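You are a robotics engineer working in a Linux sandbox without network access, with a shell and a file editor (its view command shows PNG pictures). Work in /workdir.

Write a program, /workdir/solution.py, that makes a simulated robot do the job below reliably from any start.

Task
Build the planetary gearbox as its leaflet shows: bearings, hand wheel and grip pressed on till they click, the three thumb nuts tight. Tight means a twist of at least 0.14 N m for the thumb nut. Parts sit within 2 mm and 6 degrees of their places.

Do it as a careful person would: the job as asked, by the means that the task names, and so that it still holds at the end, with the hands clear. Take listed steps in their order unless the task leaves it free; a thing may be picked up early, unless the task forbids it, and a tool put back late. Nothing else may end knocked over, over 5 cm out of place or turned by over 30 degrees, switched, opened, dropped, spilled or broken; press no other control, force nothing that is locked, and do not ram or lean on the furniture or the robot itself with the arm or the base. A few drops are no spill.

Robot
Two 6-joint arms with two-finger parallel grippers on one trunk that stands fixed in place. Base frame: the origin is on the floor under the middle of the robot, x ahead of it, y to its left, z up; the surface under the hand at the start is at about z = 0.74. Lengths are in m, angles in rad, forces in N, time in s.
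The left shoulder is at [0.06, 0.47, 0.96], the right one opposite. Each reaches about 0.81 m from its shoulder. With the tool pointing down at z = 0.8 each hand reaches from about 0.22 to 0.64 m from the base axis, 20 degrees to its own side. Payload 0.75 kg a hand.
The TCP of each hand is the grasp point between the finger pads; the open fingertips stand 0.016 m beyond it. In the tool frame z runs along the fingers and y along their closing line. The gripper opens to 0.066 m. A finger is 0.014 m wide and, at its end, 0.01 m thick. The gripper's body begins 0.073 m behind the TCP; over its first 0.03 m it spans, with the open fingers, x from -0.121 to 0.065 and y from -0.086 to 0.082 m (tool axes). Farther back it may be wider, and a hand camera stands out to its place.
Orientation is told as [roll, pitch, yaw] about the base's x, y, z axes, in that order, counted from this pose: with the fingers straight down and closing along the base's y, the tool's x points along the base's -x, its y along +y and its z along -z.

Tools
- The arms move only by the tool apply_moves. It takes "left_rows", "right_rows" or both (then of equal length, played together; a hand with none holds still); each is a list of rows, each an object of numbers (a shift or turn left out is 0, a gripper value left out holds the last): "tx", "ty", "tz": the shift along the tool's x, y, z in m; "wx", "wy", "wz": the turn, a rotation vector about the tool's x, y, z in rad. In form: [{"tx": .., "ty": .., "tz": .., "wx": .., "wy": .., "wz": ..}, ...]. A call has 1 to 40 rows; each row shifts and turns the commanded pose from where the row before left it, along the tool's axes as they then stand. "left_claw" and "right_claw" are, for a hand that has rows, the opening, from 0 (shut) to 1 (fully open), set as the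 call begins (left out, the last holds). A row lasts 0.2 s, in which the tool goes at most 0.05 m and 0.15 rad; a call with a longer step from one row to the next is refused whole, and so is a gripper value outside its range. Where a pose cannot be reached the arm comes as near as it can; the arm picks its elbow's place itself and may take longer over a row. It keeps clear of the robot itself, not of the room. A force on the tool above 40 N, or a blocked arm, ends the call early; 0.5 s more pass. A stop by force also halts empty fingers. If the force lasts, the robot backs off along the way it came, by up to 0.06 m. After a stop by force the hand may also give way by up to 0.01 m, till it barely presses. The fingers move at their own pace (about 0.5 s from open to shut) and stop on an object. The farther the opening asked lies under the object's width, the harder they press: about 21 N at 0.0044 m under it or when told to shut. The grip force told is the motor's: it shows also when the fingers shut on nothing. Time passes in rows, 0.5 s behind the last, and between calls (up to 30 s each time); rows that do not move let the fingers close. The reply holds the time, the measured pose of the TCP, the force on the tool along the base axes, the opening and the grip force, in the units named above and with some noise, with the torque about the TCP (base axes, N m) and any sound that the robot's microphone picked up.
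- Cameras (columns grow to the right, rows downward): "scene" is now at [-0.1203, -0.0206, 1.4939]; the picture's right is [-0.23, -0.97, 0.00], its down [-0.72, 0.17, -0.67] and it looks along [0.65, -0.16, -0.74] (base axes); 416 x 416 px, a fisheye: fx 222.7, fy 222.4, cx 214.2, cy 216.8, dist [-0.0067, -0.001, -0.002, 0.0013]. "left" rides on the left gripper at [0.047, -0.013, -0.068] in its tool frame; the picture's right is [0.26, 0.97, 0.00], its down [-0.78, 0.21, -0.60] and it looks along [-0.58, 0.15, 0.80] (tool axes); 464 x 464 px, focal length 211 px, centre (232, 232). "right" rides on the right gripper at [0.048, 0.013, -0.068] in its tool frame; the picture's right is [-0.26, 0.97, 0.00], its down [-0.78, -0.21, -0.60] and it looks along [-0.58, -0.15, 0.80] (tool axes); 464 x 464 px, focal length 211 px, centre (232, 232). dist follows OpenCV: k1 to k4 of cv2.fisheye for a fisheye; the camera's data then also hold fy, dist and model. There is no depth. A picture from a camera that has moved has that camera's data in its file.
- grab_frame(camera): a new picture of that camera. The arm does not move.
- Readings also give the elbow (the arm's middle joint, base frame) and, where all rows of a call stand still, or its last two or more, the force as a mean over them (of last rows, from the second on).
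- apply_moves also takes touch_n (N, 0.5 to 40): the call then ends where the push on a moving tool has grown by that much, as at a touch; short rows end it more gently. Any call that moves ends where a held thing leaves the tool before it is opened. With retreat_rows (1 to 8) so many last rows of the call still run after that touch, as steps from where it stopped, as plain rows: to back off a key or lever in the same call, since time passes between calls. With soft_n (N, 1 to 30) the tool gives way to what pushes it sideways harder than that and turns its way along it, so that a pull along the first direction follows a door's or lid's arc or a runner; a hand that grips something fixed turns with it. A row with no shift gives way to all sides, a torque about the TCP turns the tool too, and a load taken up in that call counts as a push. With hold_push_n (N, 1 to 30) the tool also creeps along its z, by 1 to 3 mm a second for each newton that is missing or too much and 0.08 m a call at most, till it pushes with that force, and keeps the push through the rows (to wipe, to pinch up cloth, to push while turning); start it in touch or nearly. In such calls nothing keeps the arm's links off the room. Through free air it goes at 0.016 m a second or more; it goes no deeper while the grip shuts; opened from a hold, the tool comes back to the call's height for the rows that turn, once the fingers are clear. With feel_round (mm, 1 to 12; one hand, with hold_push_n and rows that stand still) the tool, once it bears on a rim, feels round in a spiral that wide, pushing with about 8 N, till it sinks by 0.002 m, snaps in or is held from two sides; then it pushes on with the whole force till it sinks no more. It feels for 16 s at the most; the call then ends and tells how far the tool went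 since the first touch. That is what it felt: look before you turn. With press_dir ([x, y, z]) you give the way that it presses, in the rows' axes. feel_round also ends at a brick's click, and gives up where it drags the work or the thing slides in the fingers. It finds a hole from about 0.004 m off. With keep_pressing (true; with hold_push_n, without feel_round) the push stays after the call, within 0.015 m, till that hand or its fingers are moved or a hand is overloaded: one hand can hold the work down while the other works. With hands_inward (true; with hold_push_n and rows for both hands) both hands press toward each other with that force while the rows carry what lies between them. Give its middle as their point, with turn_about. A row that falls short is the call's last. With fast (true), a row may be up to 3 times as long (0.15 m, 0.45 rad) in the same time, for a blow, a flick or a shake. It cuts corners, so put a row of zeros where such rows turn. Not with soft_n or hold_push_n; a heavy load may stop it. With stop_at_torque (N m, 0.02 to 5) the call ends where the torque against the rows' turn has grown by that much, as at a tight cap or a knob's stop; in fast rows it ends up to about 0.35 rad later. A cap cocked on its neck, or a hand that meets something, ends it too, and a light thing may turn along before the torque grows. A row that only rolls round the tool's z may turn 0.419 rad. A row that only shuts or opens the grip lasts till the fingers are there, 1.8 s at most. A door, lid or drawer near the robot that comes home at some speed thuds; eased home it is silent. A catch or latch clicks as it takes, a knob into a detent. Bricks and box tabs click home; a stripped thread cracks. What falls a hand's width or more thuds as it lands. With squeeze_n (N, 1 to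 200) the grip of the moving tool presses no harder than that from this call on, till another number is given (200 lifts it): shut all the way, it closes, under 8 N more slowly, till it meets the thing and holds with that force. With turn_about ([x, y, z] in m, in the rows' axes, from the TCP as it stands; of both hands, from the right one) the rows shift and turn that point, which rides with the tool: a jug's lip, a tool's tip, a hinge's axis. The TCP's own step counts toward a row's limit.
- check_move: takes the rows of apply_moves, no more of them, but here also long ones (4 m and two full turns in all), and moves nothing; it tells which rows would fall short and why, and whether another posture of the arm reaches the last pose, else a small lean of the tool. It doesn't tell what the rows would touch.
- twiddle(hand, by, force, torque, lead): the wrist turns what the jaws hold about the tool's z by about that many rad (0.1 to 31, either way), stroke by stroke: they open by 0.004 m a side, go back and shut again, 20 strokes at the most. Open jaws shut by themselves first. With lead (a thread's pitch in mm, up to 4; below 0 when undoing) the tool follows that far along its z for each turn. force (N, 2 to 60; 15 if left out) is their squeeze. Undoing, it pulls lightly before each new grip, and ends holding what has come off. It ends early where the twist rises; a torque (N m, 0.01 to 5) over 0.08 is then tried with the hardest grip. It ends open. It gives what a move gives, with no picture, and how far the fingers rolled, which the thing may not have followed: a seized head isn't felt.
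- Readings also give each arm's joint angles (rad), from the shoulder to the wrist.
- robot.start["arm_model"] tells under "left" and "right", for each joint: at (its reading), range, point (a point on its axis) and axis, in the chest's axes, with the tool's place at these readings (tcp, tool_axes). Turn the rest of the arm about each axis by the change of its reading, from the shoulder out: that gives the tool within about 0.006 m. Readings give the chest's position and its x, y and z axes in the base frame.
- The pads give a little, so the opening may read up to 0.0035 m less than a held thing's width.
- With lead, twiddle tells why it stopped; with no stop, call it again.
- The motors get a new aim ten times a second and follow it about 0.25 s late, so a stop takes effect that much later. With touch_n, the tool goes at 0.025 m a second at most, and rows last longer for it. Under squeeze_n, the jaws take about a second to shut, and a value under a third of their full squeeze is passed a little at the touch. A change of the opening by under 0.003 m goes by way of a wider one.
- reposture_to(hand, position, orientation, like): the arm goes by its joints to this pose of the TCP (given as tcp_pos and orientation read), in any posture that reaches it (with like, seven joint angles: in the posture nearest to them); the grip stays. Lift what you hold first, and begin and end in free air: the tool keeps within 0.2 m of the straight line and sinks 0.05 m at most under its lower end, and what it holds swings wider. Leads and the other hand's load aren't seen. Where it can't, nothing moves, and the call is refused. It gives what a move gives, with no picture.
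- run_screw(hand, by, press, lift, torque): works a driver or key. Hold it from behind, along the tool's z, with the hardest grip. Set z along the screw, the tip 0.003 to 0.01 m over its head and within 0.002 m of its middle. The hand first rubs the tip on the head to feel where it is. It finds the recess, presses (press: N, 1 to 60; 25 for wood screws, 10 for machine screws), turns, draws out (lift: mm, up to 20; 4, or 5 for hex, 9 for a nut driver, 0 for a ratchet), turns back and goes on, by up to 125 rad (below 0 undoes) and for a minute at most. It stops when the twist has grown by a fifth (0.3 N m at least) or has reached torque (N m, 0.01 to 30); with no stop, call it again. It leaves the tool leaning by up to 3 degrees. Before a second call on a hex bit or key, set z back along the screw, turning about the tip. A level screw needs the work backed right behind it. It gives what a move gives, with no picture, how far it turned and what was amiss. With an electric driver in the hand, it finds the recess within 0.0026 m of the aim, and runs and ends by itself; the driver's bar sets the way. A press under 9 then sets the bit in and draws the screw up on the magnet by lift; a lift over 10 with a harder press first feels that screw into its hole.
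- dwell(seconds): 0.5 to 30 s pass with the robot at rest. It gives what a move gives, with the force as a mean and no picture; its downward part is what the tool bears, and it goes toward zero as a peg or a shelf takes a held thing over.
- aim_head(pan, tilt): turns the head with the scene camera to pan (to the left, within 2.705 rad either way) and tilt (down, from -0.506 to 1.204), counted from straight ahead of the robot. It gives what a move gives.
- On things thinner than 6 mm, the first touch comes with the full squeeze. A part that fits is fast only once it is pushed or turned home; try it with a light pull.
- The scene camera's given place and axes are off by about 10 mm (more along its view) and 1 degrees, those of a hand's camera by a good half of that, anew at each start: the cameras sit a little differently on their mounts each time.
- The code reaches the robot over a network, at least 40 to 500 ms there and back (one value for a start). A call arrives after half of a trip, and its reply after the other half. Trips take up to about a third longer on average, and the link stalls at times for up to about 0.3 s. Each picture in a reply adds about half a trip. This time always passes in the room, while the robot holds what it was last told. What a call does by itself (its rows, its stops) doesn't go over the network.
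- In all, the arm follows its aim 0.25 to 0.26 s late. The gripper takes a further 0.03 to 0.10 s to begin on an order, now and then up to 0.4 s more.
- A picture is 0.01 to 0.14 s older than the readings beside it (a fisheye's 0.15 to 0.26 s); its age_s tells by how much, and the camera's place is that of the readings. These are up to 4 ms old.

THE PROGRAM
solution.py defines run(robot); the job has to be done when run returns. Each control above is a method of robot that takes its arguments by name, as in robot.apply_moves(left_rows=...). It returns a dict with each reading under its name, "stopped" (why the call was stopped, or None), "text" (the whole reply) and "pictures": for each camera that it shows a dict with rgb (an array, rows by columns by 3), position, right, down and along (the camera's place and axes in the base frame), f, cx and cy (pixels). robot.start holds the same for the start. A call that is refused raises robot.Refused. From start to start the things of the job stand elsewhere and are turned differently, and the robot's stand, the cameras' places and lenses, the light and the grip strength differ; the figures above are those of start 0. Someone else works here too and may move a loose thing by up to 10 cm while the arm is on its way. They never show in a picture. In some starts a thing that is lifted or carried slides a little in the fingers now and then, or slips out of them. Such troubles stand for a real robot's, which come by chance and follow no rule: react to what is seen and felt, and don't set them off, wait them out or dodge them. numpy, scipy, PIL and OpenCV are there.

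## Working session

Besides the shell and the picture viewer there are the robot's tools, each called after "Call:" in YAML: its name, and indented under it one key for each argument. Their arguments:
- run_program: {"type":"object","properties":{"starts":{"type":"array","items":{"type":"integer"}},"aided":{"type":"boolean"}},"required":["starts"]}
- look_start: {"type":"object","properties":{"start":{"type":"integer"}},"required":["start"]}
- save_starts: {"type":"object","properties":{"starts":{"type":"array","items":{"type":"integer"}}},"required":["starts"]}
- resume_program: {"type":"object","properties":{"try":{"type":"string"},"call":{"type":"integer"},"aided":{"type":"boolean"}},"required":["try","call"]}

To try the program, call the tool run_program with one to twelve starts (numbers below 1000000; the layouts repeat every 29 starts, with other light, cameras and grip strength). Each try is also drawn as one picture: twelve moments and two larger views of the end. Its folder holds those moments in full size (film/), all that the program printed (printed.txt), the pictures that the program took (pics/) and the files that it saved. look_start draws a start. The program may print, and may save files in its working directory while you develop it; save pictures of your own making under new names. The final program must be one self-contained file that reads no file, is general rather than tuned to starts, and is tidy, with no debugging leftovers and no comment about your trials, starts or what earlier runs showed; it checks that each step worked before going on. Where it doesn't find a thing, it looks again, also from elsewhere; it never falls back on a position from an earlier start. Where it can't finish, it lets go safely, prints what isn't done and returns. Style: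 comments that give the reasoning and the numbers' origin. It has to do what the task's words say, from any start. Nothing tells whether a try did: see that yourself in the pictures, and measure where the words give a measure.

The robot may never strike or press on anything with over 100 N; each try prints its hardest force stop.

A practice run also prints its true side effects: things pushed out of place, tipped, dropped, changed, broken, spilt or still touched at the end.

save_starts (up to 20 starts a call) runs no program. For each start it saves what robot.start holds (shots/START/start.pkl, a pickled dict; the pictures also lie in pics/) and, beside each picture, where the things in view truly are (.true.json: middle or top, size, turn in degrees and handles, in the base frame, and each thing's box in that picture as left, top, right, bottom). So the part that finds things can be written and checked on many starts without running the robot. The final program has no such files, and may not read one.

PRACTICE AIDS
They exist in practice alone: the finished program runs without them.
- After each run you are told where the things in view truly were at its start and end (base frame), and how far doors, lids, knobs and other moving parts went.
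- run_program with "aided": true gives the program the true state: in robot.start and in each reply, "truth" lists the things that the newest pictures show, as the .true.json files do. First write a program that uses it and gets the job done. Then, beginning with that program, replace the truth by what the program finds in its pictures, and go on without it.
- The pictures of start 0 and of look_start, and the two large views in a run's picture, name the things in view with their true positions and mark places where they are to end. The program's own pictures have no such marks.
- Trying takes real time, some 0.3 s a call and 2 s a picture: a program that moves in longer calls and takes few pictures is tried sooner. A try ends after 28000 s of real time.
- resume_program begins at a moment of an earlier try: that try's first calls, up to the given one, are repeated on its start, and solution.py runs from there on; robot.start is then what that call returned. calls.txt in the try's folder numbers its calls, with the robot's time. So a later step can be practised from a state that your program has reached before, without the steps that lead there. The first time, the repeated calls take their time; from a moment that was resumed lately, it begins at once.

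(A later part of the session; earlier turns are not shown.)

View /workdir/v/end.png

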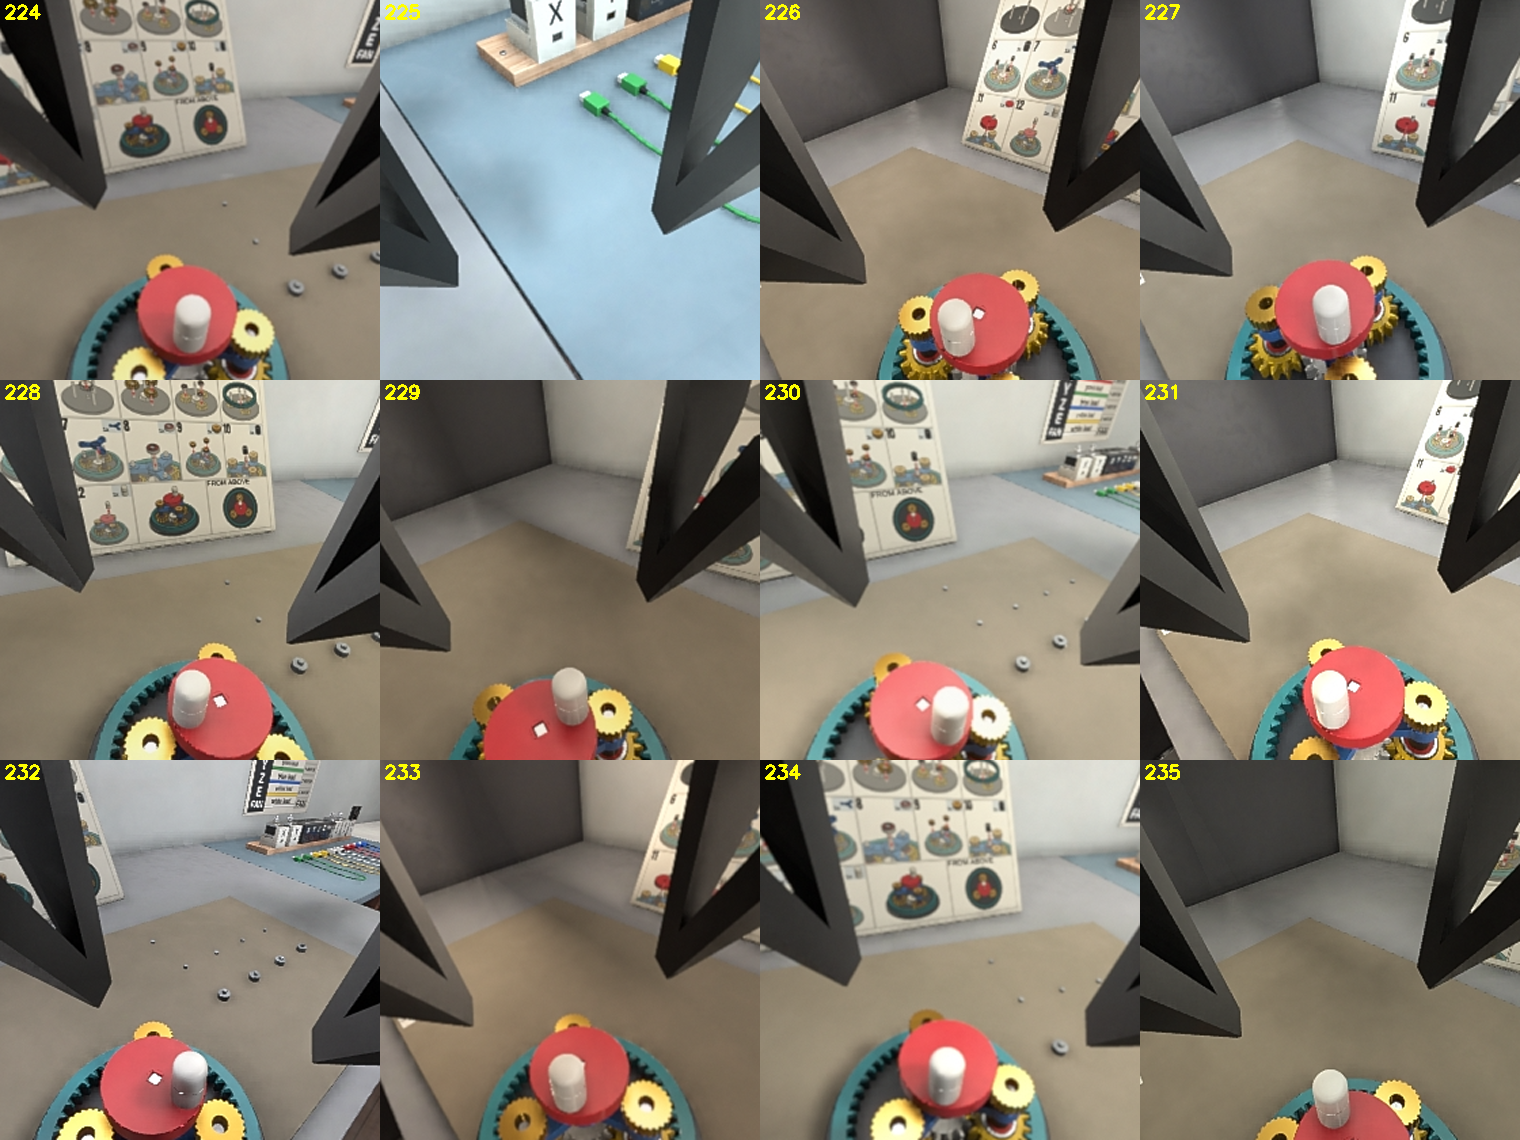

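Call:
run_program:
  starts: [225,236,237,238,239,240,241,242,243,244,245]

```text
start 225: the program ran to its end; ended at 2391 s after 1350 calls; force stops 0; side effects: none; picture: runs/031_start225/film.png
truly, at the start (base frame, m): gearbox base middle [0.435, 0.105, 0.778], turned -90.0 degrees; sun gear middle [0.564, 0.19, 0.782], turned 5.0 degrees; planet gear middle [0.398, -0.027, 0.755], turned -36.0 degrees; planet gear middle [0.345, -0.187, 0.755], turned -160.0 degrees; planet gear middle [0.482, -0.263, 0.751], turned -27.0 degrees; ring gear middle [0.572, 0.305, 0.755], turned -90.0 degrees; three-armed carrier middle [0.605, -0.085, 0.753], turned 156.0 degrees; spacer middle [0.67, 0.146, 0.748], turned 122.0 degrees; spacer middle [0.317, 0.041, 0.748], turned -63.0 degrees; spacer middle [0.37, -0.261, 0.748], turned 128.0 degrees; spacer middle [0.521, -0.096, 0.756], turned -71.0 degrees; ball bearing middle [0.46, -0.02, 0.758], turned -90.0 degrees; ball bearing middle [0.46, -0.076, 0.758], turned -90.0 degrees; ball bearing middle [0.46, -0.132, 0.758], turned -90.0 degrees; ball bearing middle [0.46, -0.188, 0.758], turned -90.0 degrees; thumb nut middle [0.337, 0.405, 0.755], turned -168.0 degrees
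truly, at the end (base frame, m): gearbox base middle [0.431, 0.105, 0.778], turned -93.0 degrees; sun gear middle [0.431, 0.105, 0.794], turned 61.0 degrees; planet gear middle [0.415, 0.138, 0.767], turned -21.0 degrees; planet gear middle [0.469, 0.103, 0.767], turned 173.0 degrees; planet gear middle [0.411, 0.074, 0.767], turned 123.0 degrees; ring gear middle [0.431, 0.105, 0.767], turned -133.0 degrees; three-armed carrier middle [0.426, 0.097, 0.796], turned 147.0 degrees; ball bearing middle [0.411, 0.073, 0.772], turned -78.0 degrees; thumb nut middle [0.469, 0.102, 0.809], turned -39.0 degrees; thumb nut middle [0.411, 0.073, 0.808], turned -146.0 degrees; thumb nut middle [0.415, 0.138, 0.809], turned 98.0 degrees; hand wheel middle [0.431, 0.105, 0.83], turned -23.0 degrees; crank grip middle [0.448, 0.098, 0.842], turned 33.0 degrees
the planet gear is no longer where it was

start 236: the program ran to its end; ended at 2071 s after 1379 calls; force stops 0; side effects: none; picture: runs/031_start236/film.png
truly, at the start (base frame, m): gearbox base middle [0.435, 0.055, 0.778], turned -90.0 degrees; sun gear middle [0.44, 0.205, 0.782], turned -70.0 degrees; planet gear middle [0.638, -0.227, 0.755], turned 124.0 degrees; planet gear middle [0.408, -0.307, 0.752], turned 167.0 degrees; planet gear middle [0.326, -0.252, 0.754], turned 161.0 degrees; ring gear middle [0.57, 0.306, 0.755], turned 10.0 degrees; three-armed carrier middle [0.632, 0.073, 0.753], turned 94.0 degrees; spacer middle [0.314, 0.038, 0.747], turned 86.0 degrees; spacer middle [0.526, -0.087, 0.756], turned 40.0 degrees; spacer middle [0.419, -0.392, 0.748], turned 1.0 degrees; spacer middle [0.497, -0.281, 0.756], turned -32.0 degrees; ball bearing middle [0.46, -0.07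, 0.758], turned -90.0 degrees; ball bearing middle [0.46, -0.126, 0.758], turned -90.0 degrees; ball bearing middle [0.46, -0.182, 0.758], turned -90.0 degrees; ball bearing middle [0.46, -0.238, 0.758], turned -90.0 degrees; thumb nut middle [0.425, 0.375, 0.755], turned 12.0 degrees
truly, at the end (base frame, m): gearbox base middle [0.414, 0.081, 0.778], turned -79.0 degrees; sun gear middle [0.414, 0.081, 0.794], turned -36.0 degrees; planet gear middle [0.401, 0.045, 0.767], turned 130.0 degrees; planet gear middle [0.389, 0.109, 0.767], turned -14.0 degrees; planet gear middle [0.451, 0.088, 0.767], turned -14.0 degrees; ring gear middle [0.414, 0.081, 0.767], turned -18.0 degrees; three-armed carrier middle [0.423, 0.083, 0.796], turned -79.0 degrees; spacer middle [0.402, 0.046, 0.783], turned -14.0 degrees; ball bearing middle [0.45, 0.088, 0.772], turned -77.0 degrees; ball bearing middle [0.389, 0.109, 0.772], turned -113.0 degrees; ball bearing middle [0.401, 0.045, 0.772], turned -112.0 degrees; thumb nut middle [0.389, 0.109, 0.808], turned 60.0 degrees; thumb nut middle [0.45, 0.088, 0.809], turned 100.0 degrees; thumb nut middle [0.402, 0.045, 0.809], turned 25.0 degrees; hand wheel middle [0.414, 0.081, 0.83], turned -125.0 degrees; crank grip middle [0.403, 0.066, 0.842], turned -56.0 degrees
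the left arm was stopped: stopped in row 7 (left hand): the held thing left the tool; the commanded pose is now the measured one

start 237: the program ran to its end; ended at 1776 s after 1083 calls; force stops 0; side effects: none; picture: runs/031_start237/film.png
truly, at the start (base frame, m): gearbox base middle [0.338, 0.007, 0.778], turned 86.0 degrees; sun gear middle [0.299, 0.331, 0.782], turned -160.0 degrees; planet gear middle [0.495, 0.067, 0.755], turned 84.0 degrees; planet gear middle [0.341, -0.351, 0.753], turned 12.0 degrees; planet gear middle [0.566, -0.188, 0.755], turned 68.0 degrees; ring gear middle [0.52, 0.269, 0.755], turned -173.0 degrees; three-armed carrier middle [0.312, 0.178, 0.753], turned 180.0 degrees; spacer middle [0.538, -0.357, 0.747], turned 177.0 degrees; spacer middle [0.262, -0.241, 0.748], turned -57.0 degrees; spacer middle [0.3, -0.23, 0.756], turned -12.0 degrees; ball bearing middle [0.41, -0.12, 0.758], turned -90.0 degrees; ball bearing middle [0.41, -0.176, 0.758], turned -90.0 degrees; ball bearing middle [0.41, -0.232, 0.758], turned -90.0 degrees; ball bearing middle [0.41, -0.288, 0.758], turned -90.0 degrees; thumb nut middle [0.395, 0.137, 0.755], turned -14.0 degrees; thumb nut middle [0.389, 0.346, 0.755], turned 80.0 degrees
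truly, at the end (base frame, m): gearbox base middle [0.336, 0.01, 0.778], turned 84.0 degrees; sun gear middle [0.336, 0.01, 0.794], turned -162.0 degrees; planet gear middle [0.359, 0.04, 0.767], turned 5.0 degrees; planet gear middle [0.299, 0.014, 0.767], turned -21.0 degrees; ring gear middle [0.336, 0.01, 0.767], turned -160.0 degrees; three-armed carrier middle [0.34, 0.001, 0.796], turned -156.0 degrees; spacer middle [0.358, 0.04, 0.783], turned 45.0 degrees; spacer middle [0.299, 0.014, 0.783], turned -51.0 degrees; ball bearing middle [0.358, 0.04, 0.772], turned -96.0 degrees; ball bearing middle [0.299, 0.014, 0.772], turned -115.0 degrees; thumb nut middle [0.358, 0.04, 0.809], turned 34.0 degrees; thumb nut middle [0.351, -0.025, 0.809], turned 153.0 degrees; thumb nut middle [0.299, 0.014, 0.809], turned 40.0 degrees; hand wheel middle [0.336, 0.01, 0.83], turned -161.0 degrees; crank grip middle [0.319, 0.004, 0.842], turned -170.0 degrees
the ring gear is no longer where it was

start 238: the program ran to its end; ended at 1948 s after 1214 calls; force stops 0; side effects: none; picture: runs/031_start238/film.png
truly, at the start (base frame, m): gearbox base middle [0.34, 0.083, 0.778], turned -74.0 degrees; sun gear middle [0.555, -0.145, 0.782], turned -48.0 degrees; planet gear middle [0.271, -0.195, 0.752], turned -37.0 degrees; planet gear middle [0.27, -0.054, 0.752], turned 89.0 degrees; planet gear middle [0.346, -0.352, 0.753], turned 165.0 degrees; ring gear middle [0.537, 0.221, 0.755], turned -99.0 degrees; three-armed carrier middle [0.539, 0.005, 0.753], turned -90.0 degrees; spacer middle [0.57, 0.086, 0.756], turned 97.0 degrees; spacer middle [0.617, -0.167, 0.748], turned -6.0 degrees; spacer middle [0.62, -0.05, 0.748], turned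 -165.0 degrees; spacer middle [0.444, -0.363, 0.748], turned 19.0 degrees; ball bearing middle [0.41, -0.12, 0.758], turned -90.0 degrees; ball bearing middle [0.41, -0.176, 0.758], turned -90.0 degrees; ball bearing middle [0.41, -0.232, 0.758], turned -90.0 degrees; ball bearing middle [0.41, -0.288, 0.758], turned -90.0 degrees; thumb nut middle [0.519, 0.095, 0.755], turned -108.0 degrees
truly, at the end (base frame, m): gearbox base middle [0.341, 0.087, 0.778], turned -71.0 degrees; sun gear middle [0.341, 0.087, 0.794], turned -69.0 degrees; planet gear middle [0.313, 0.111, 0.767], turned -86.0 degrees; planet gear middle [0.377, 0.099, 0.767], turned 129.0 degrees; planet gear middle [0.334, 0.05, 0.767], turned -15.0 degrees; ring gear middle [0.341, 0.087, 0.767], turned -109.0 degrees; three-armed carrier middle [0.35, 0.09, 0.796], turned -71.0 degrees; spacer middle [0.376, 0.099, 0.783], turned -58.0 degrees; ball bearing middle [0.377, 0.099, 0.772], turned -39.0 degrees; ball bearing middle [0.313, 0.112, 0.772], turned -22.0 degrees; ball bearing middle [0.334, 0.05, 0.772], turned -34.0 degrees; thumb nut middle [0.334, 0.05, 0.808], turned -53.0 degrees; thumb nut middle [0.377, 0.099, 0.809], turned 20.0 degrees; thumb nut middle [0.313, 0.111, 0.809], turned 15.0 degrees; hand wheel middle [0.341, 0.087, 0.83], turned 117.0 degrees; crank grip middle [0.333, 0.103, 0.842], turned 18.0 degrees
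the pictures do not agree on where the base is
the spacer is no longer where it was

start 239: the program ran to its end; ended at 2115 s after 1298 calls; force stops 0; side effects: none; picture: runs/031_start239/film.png
truly, at the start (base frame, m): gearbox base middle [0.385, 0.105, 0.778], turned -90.0 degrees; sun gear middle [0.411, 0.297, 0.782], turned 47.0 degrees; planet gear middle [0.585, -0.17, 0.755], turned 134.0 degrees; planet gear middle [0.376, -0.257, 0.752], turned -1.0 degrees; planet gear middle [0.475, -0.299, 0.747], turned 83.0 degrees; ring gear middle [0.541, 0.297, 0.755], turned -69.0 degrees; three-armed carrier middle [0.53, 0.03, 0.753], turned 13.0 degrees; spacer middle [0.611, 0.076, 0.748], turned -77.0 degrees; spacer middle [0.555, -0.049, 0.756], turned 155.0 degrees; spacer middle [0.353, -0.098, 0.756], turned 155.0 degrees; spacer middle [0.314, -0.242, 0.756], turned -89.0 degrees; ball bearing middle [0.41, -0.02, 0.758], turned -90.0 degrees; ball bearing middle [0.41, -0.076, 0.758], turned -90.0 degrees; ball bearing middle [0.41, -0.132, 0.758], turned -90.0 degrees; ball bearing middle [0.41, -0.188, 0.758], turned -90.0 degrees; thumb nut middle [0.31, -0.046, 0.755], turned 171.0 degrees
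truly, at the end (base frame, m): gearbox base middle [0.384, 0.105, 0.778], turned -92.0 degrees; sun gear middle [0.384, 0.105, 0.794], turned 20.0 degrees; planet gear middle [0.364, 0.073, 0.767], turned -168.0 degrees; planet gear middle [0.421, 0.104, 0.767], turned 74.0 degrees; planet gear middle [0.366, 0.138, 0.767], turned 168.0 degrees; ring gear middle [0.384, 0.106, 0.767], turned -125.0 degrees; three-armed carrier middle [0.379, 0.113, 0.796], turned 28.0 degrees; spacer middle [0.364, 0.073, 0.783], turned -13.0 degrees; ball bearing middle [0.421, 0.104, 0.772], turned -67.0 degrees; ball bearing middle [0.364, 0.073, 0.772], turned -108.0 degrees; thumb nut middle [0.364, 0.073, 0.809], turned -128.0 degrees; thumb nut middle [0.366, 0.138, 0.809], turned 142.0 degrees; thumb nut middle [0.421, 0.104, 0.809], turned 52.0 degrees; hand wheel middle [0.384, 0.105, 0.83], turned 20.0 degrees; crank grip middle [0.401, 0.111, 0.842], turned -145.0 degrees; gearbox kit board middle [0.44, 0.105, 0.749], turned -90.0 degrees
the sun gear is no longer where it was
the ball bearing does not show between the fingers
the fingers' opening does not fit the ball bearing

start 240: the program ran to its end; ended at 1855 s after 1142 calls; force stops 1, the hardest at 40 N; side effects: none; picture: runs/031_start240/film.png
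truly, at the start (base frame, m): gearbox base middle [0.394, -0.003, 0.778], turned -90.0 degrees; sun gear middle [0.335, 0.123, 0.782], turned -4.0 degrees; planet gear middle [0.45, -0.366, 0.752], turned -5.0 degrees; planet gear middle [0.33, -0.366, 0.752], turned 30.0 degrees; planet gear middle [0.553, -0.309, 0.755], turned -11.0 degrees; ring gear middle [0.547, 0.204, 0.755], turned -78.0 degrees; three-armed carrier middle [0.568, -0.056, 0.753], turned -171.0 degrees; spacer middle [0.404, -0.345, 0.756], turned -28.0 degrees; ball bearing middle [0.42, -0.128, 0.758], turned -90.0 degrees; ball bearing middle [0.42, -0.184, 0.758], turned -90.0 degrees; ball bearing middle [0.42, -0.24, 0.758], turned -90.0 degrees; ball bearing middle [0.421, -0.296, 0.758], turned -90.0 degrees; thumb nut middle [0.27, 0.205, 0.747], turned -95.0 degrees; thumb nut middle [0.271, 0.042, 0.747], turned 11.0 degrees; hand wheel middle [0.358, 0.354, 0.758], turned -22.0 degrees; crank grip middle [0.544, -0.223, 0.76], turned 162.0 degrees
truly, at the end (base frame, m): gearbox base middle [0.399, -0.007, 0.778], turned -95.0 degrees; sun gear middle [0.4, -0.007, 0.794], turned -6.0 degrees; planet gear middle [0.384, 0.027, 0.767], turned 163.0 degrees; planet gear middle [0.437, -0.01, 0.767], turned -173.0 degrees; planet gear middle [0.378, -0.037, 0.767], turned 17.0 degrees; ring gear middle [0.399, -0.007, 0.767], turned -114.0 degrees; three-armed carrier middle [0.394, -0.014, 0.796], turned 145.0 degrees; spacer middle [0.378, -0.037, 0.783], turned 98.0 degrees; ball bearing middle [0.384, 0.027, 0.772], turned -77.0 degrees; ball bearing middle [0.378, -0.037, 0.772], turned -99.0 degrees; thumb nut middle [0.378, -0.037, 0.809], turned 95.0 degrees; thumb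 nut middle [0.384, 0.027, 0.809], turned -156.0 degrees; thumb nut middle [0.437, -0.01, 0.809], turned -72.0 degrees; hand wheel middle [0.399, -0.007, 0.83], turned 174.0 degrees; crank grip middle [0.382, -0.005, 0.842], turned 171.0 degrees
the sun gear is no longer where it was

start 241: the program ran to its end; ended at 1806 s after 1085 calls; force stops 0; side effects: none; picture: runs/031_start241/film.png
truly, at the start (base frame, m): gearbox base middle [0.391, 0.019, 0.778], turned -89.0 degrees; sun gear middle [0.306, 0.206, 0.782], turned -39.0 degrees; planet gear middle [0.498, -0.247, 0.755], turned 59.0 degrees; planet gear middle [0.279, -0.036, 0.752], turned 174.0 degrees; planet gear middle [0.577, -0.191, 0.755], turned 110.0 degrees; ring gear middle [0.524, 0.222, 0.755], turned -89.0 degrees; three-armed carrier middle [0.546, 0.023, 0.753], turned -89.0 degrees; spacer middle [0.304, -0.176, 0.756], turned 140.0 degrees; spacer middle [0.451, -0.407, 0.748], turned -140.0 degrees; spacer middle [0.624, -0.045, 0.747], turned 87.0 degrees; spacer middle [0.569, -0.248, 0.756], turned 126.0 degrees; ball bearing middle [0.419, -0.105, 0.758], turned -89.0 degrees; ball bearing middle [0.42, -0.161, 0.758], turned -89.0 degrees; ball bearing middle [0.421, -0.217, 0.758], turned -89.0 degrees; ball bearing middle [0.423, -0.273, 0.758], turned -89.0 degrees; thumb nut middle [0.561, 0.097, 0.755], turned -52.0 degrees
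truly, at the end (base frame, m): gearbox base middle [0.377, 0.049, 0.778], turned -88.0 degrees; sun gear middle [0.377, 0.049, 0.794], turned -52.0 degrees; planet gear middle [0.359, 0.016, 0.767], turned 105.0 degrees; planet gear middle [0.414, 0.05, 0.767], turned -137.0 degrees; planet gear middle [0.357, 0.081, 0.767], turned -160.0 degrees; ring gear middle [0.377, 0.049, 0.767], turned -136.0 degrees; three-armed carrier middle [0.386, 0.049, 0.796], turned -88.0 degrees; spacer middle [0.359, 0.016, 0.783], turned 152.0 degrees; ball bearing middle [0.357, 0.081, 0.772], turned -71.0 degrees; ball bearing middle [0.359, 0.016, 0.772], turned -71.0 degrees; thumb nut middle [0.359, 0.016, 0.809], turned -20.0 degrees; thumb nut middle [0.414, 0.05, 0.809], turned -117.0 degrees; thumb nut middle [0.357, 0.081, 0.809], turned 81.0 degrees; hand wheel middle [0.377, 0.049, 0.83], turned -139.0 degrees; crank grip middle [0.363, 0.037, 0.842], turned -157.0 degrees

start 242: the program ran to its end; ended at 2135 s after 1183 calls; force stops 0; side effects: none; picture: runs/031_start242/film.png
truly, at the start (base frame, m): gearbox base middle [0.392, -0.004, 0.778], turned -91.0 degrees; sun gear middle [0.327, 0.361, 0.779], turned -8.0 degrees; planet gear middle [0.598, -0.13, 0.755], turned -19.0 degrees; planet gear middle [0.275, -0.225, 0.752], turned -81.0 degrees; planet gear middle [0.53, -0.258, 0.755], turned -64.0 degrees; ring gear middle [0.513, 0.196, 0.755], turned -171.0 degrees; three-armed carrier middle [0.548, -0.027, 0.753], turned -91.0 degrees; spacer middle [0.26, -0.106, 0.748], turned 21.0 degrees; spacer middle [0.302, 0.106, 0.756], turned 177.0 degrees; spacer middle [0.584, -0.302, 0.756], turned 103.0 degrees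; spacer middle [0.53, -0.189, 0.756], turned 7.0 degrees; ball bearing middle [0.416, -0.129, 0.758], turned -91.0 degrees; ball bearing middle [0.415, -0.185, 0.758], turned -91.0 degrees; ball bearing middle [0.414, -0.241, 0.758], turned -91.0 degrees; ball bearing middle [0.413, -0.297, 0.758], turned -91.0 degrees; thumb nut middle [0.356, -0.107, 0.755], turned -173.0 degrees
truly, at the end (base frame, m): gearbox base middle [0.382, 0.025, 0.778], turned -99.0 degrees; sun gear middle [0.382, 0.025, 0.794], turned -151.0 degrees; planet gear middle [0.369, 0.06, 0.767], turned 60.0 degrees; planet gear middle [0.359, -0.004, 0.767], turned -13.0 degrees; ring gear middle [0.382, 0.025, 0.767], turned 169.0 degrees; three-armed carrier middle [0.392, 0.023, 0.796], turned -99.0 degrees; spacer middle [0.358, -0.004, 0.783], turned -111.0 degrees; ball bearing middle [0.369, 0.06, 0.772], turned -59.0 degrees; ball bearing middle [0.358, -0.004, 0.772], turned -71.0 degrees; thumb nut middle [0.359, -0.004, 0.808], turned -83.0 degrees; thumb nut middle [0.419, 0.019, 0.809], turned 171.0 degrees; thumb nut middle [0.369, 0.06, 0.808], turned 113.0 degrees; hand wheel middle [0.382, 0.025, 0.83], turned -156.0 degrees; crank grip middle [0.366, 0.017, 0.842], turned -46.0 degrees

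start 243: the program ran to its end; ended at 2209 s after 1238 calls; force stops 0; side effects: none; picture: runs/031_start243/film.png
truly, at the start (base frame, m): gearbox base middle [0.402, 0.144, 0.778], turned -89.0 degrees; sun gear middle [0.275, 0.439, 0.779], turned -12.0 degrees; planet gear middle [0.341, -0.145, 0.755], turned -91.0 degrees; planet gear middle [0.456, -0.332, 0.747], turned -59.0 degrees; planet gear middle [0.588, 0.019, 0.755], turned 128.0 degrees; ring gear middle [0.533, 0.452, 0.755], turned 177.0 degrees; three-armed carrier middle [0.501, 0.314, 0.753], turned 80.0 degrees; spacer middle [0.418, -0.275, 0.748], turned -10.0 degrees; spacer middle [0.42, -0.187, 0.756], turned 123.0 degrees; spacer middle [0.342, -0.241, 0.748], turned 69.0 degrees; spacer middle [0.57, -0.037, 0.756], turned 61.0 degrees; ball bearing middle [0.431, 0.02, 0.758], turned -89.0 degrees; ball bearing middle [0.432, -0.036, 0.758], turned -89.0 degrees; ball bearing middle [0.434, -0.092, 0.758], turned -89.0 degrees; ball bearing middle [0.435, -0.148, 0.758], turned -89.0 degrees; thumb nut middle [0.419, 0.253, 0.755], turned 30.0 degrees
truly, at the end (base frame, m): gearbox base middle [0.4, 0.144, 0.778], turned -91.0 degrees; sun gear middle [0.4, 0.144, 0.794], turned -17.0 degrees; planet gear middle [0.382, 0.177, 0.767], turned -106.0 degrees; planet gear middle [0.38, 0.112, 0.767], turned 134.0 degrees; ring gear middle [0.4, 0.144, 0.767], turned 87.0 degrees; three-armed carrier middle [0.396, 0.152, 0.796], turned 29.0 degrees; spacer middle [0.381, 0.112, 0.783], turned 165.0 degrees; ball bearing middle [0.382, 0.177, 0.772], turned -118.0 degrees; ball bearing middle [0.38, 0.112, 0.772], turned -95.0 degrees; thumb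 nut middle [0.438, 0.143, 0.809], turned 151.0 degrees; thumb nut middle [0.382, 0.177, 0.808], turned 174.0 degrees; thumb nut middle [0.381, 0.112, 0.808], turned -43.0 degrees; hand wheel middle [0.4, 0.144, 0.83], turned -109.0 degrees; crank grip middle [0.394, 0.127, 0.842], turned 131.0 degrees; gearbox kit board middle [0.458, 0.146, 0.749], turned -89.0 degrees
the planet gear is no longer where it was
the ball bearing has turned in the fingers

start 244: the program ran to its end; ended at 1594 s after 1073 calls; force stops 0; side effects: none; picture: runs/031_start244/film.png
truly, at the start (base frame, m): gearbox base middle [0.358, 0.05, 0.778], turned -15.0 degrees; sun gear middle [0.263, 0.189, 0.778], turned -161.0 degrees; planet gear middle [0.27, -0.141, 0.752], turned -82.0 degrees; planet gear middle [0.593, -0.034, 0.755], turned -22.0 degrees; planet gear middle [0.564, -0.114, 0.755], turned -175.0 degrees; ring gear middle [0.543, 0.315, 0.755], turned -108.0 degrees; three-armed carrier middle [0.506, 0.085, 0.753], turned -95.0 degrees; spacer middle [0.361, -0.246, 0.756], turned 101.0 degrees; spacer middle [0.33, -0.219, 0.756], turned 69.0 degrees; spacer middle [0.616, 0.11, 0.748], turned 140.0 degrees; spacer middle [0.615, 0.033, 0.748], turned -104.0 degrees; ball bearing middle [0.41, -0.07, 0.758], turned -90.0 degrees; ball bearing middle [0.41, -0.126, 0.758], turned -90.0 degrees; ball bearing middle [0.41, -0.182, 0.758], turned -90.0 degrees; ball bearing middle [0.41, -0.238, 0.758], turned -90.0 degrees; thumb nut middle [0.351, 0.214, 0.755], turned -41.0 degrees
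truly, at the end (base frame, m): gearbox base middle [0.355, 0.052, 0.778], turned -16.0 degrees; sun gear middle [0.356, 0.052, 0.794], turned -24.0 degrees; planet gear middle [0.366, 0.089, 0.767], turned 49.0 degrees; planet gear middle [0.318, 0.044, 0.767], turned -167.0 degrees; ring gear middle [0.355, 0.053, 0.767], turned -179.0 degrees; three-armed carrier middle [0.362, 0.045, 0.796], turned -137.0 degrees; spacer middle [0.319, 0.044, 0.783], turned 168.0 degrees; ball bearing middle [0.355, 0.052, 0.798], turned -108.0 degrees; ball bearing middle [0.366, 0.088, 0.772], turned -73.0 degrees; ball bearing middle [0.319, 0.044, 0.772], turned -78.0 degrees; thumb nut middle [0.366, 0.088, 0.808], turned 13.0 degrees; thumb nut middle [0.319, 0.044, 0.809], turned -57.0 degrees; hand wheel middle [0.355, 0.052, 0.83], turned 72.0 degrees; crank grip middle [0.361, 0.069, 0.842], turned 93.0 degrees
the spacer is no longer where it was

start 245: the program ran to its end; ended at 2082 s after 1168 calls; force stops 0; side effects: none; picture: runs/031_start245/film.png
truly, at the start (base frame, m): gearbox base middle [0.396, 0.124, 0.778], turned -93.0 degrees; sun gear middle [0.405, 0.245, 0.782], turned -90.0 degrees; planet gear middle [0.295, -0.25, 0.753], turned 161.0 degrees; planet gear middle [0.289, -0.062, 0.755], turned -100.0 degrees; planet gear middle [0.488, -0.297, 0.747], turned -21.0 degrees; ring gear middle [0.522, 0.305, 0.755], turned -90.0 degrees; three-armed carrier middle [0.575, 0.163, 0.753], turned -126.0 degrees; spacer middle [0.324, 0.228, 0.756], turned -24.0 degrees; spacer middle [0.584, 0.049, 0.756], turned 52.0 degrees; spacer middle [0.35, -0.187, 0.756], turned 120.0 degrees; spacer middle [0.535, -0.229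, 0.756], turned 60.0 degrees; ball bearing middle [0.41, -0.02, 0.758], turned -90.0 degrees; ball bearing middle [0.41, -0.076, 0.758], turned -90.0 degrees; ball bearing middle [0.41, -0.132, 0.758], turned -90.0 degrees; ball bearing middle [0.41, -0.188, 0.758], turned -90.0 degrees; thumb nut middle [0.266, 0.141, 0.747], turned 156.0 degrees
truly, at the end (base frame, m): gearbox base middle [0.395, 0.124, 0.778], turned -95.0 degrees; sun gear middle [0.395, 0.124, 0.794], turned -53.0 degrees; planet gear middle [0.379, 0.158, 0.767], turned -78.0 degrees; planet gear middle [0.432, 0.121, 0.767], turned -126.0 degrees; planet gear middle [0.373, 0.093, 0.767], turned -30.0 degrees; ring gear middle [0.395, 0.124, 0.767], turned -138.0 degrees; three-armed carrier middle [0.404, 0.123, 0.796], turned -95.0 degrees; spacer middle [0.373, 0.093, 0.783], turned 38.0 degrees; ball bearing middle [0.379, 0.158, 0.772], turned -128.0 degrees; ball bearing middle [0.373, 0.093, 0.772], turned -124.0 degrees; thumb nut middle [0.373, 0.093, 0.809], turned 153.0 degrees; thumb nut middle [0.379, 0.158, 0.808], turned -123.0 degrees; thumb nut middle [0.432, 0.121, 0.809], turned 24.0 degrees; hand wheel middle [0.395, 0.124, 0.83], turned 32.0 degrees; crank grip middle [0.41, 0.133, 0.842], turned 179.0 degrees; gearbox kit board middle [0.44, 0.105, 0.749], turned -90.0 degrees
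the spacer is no longer where it was
```

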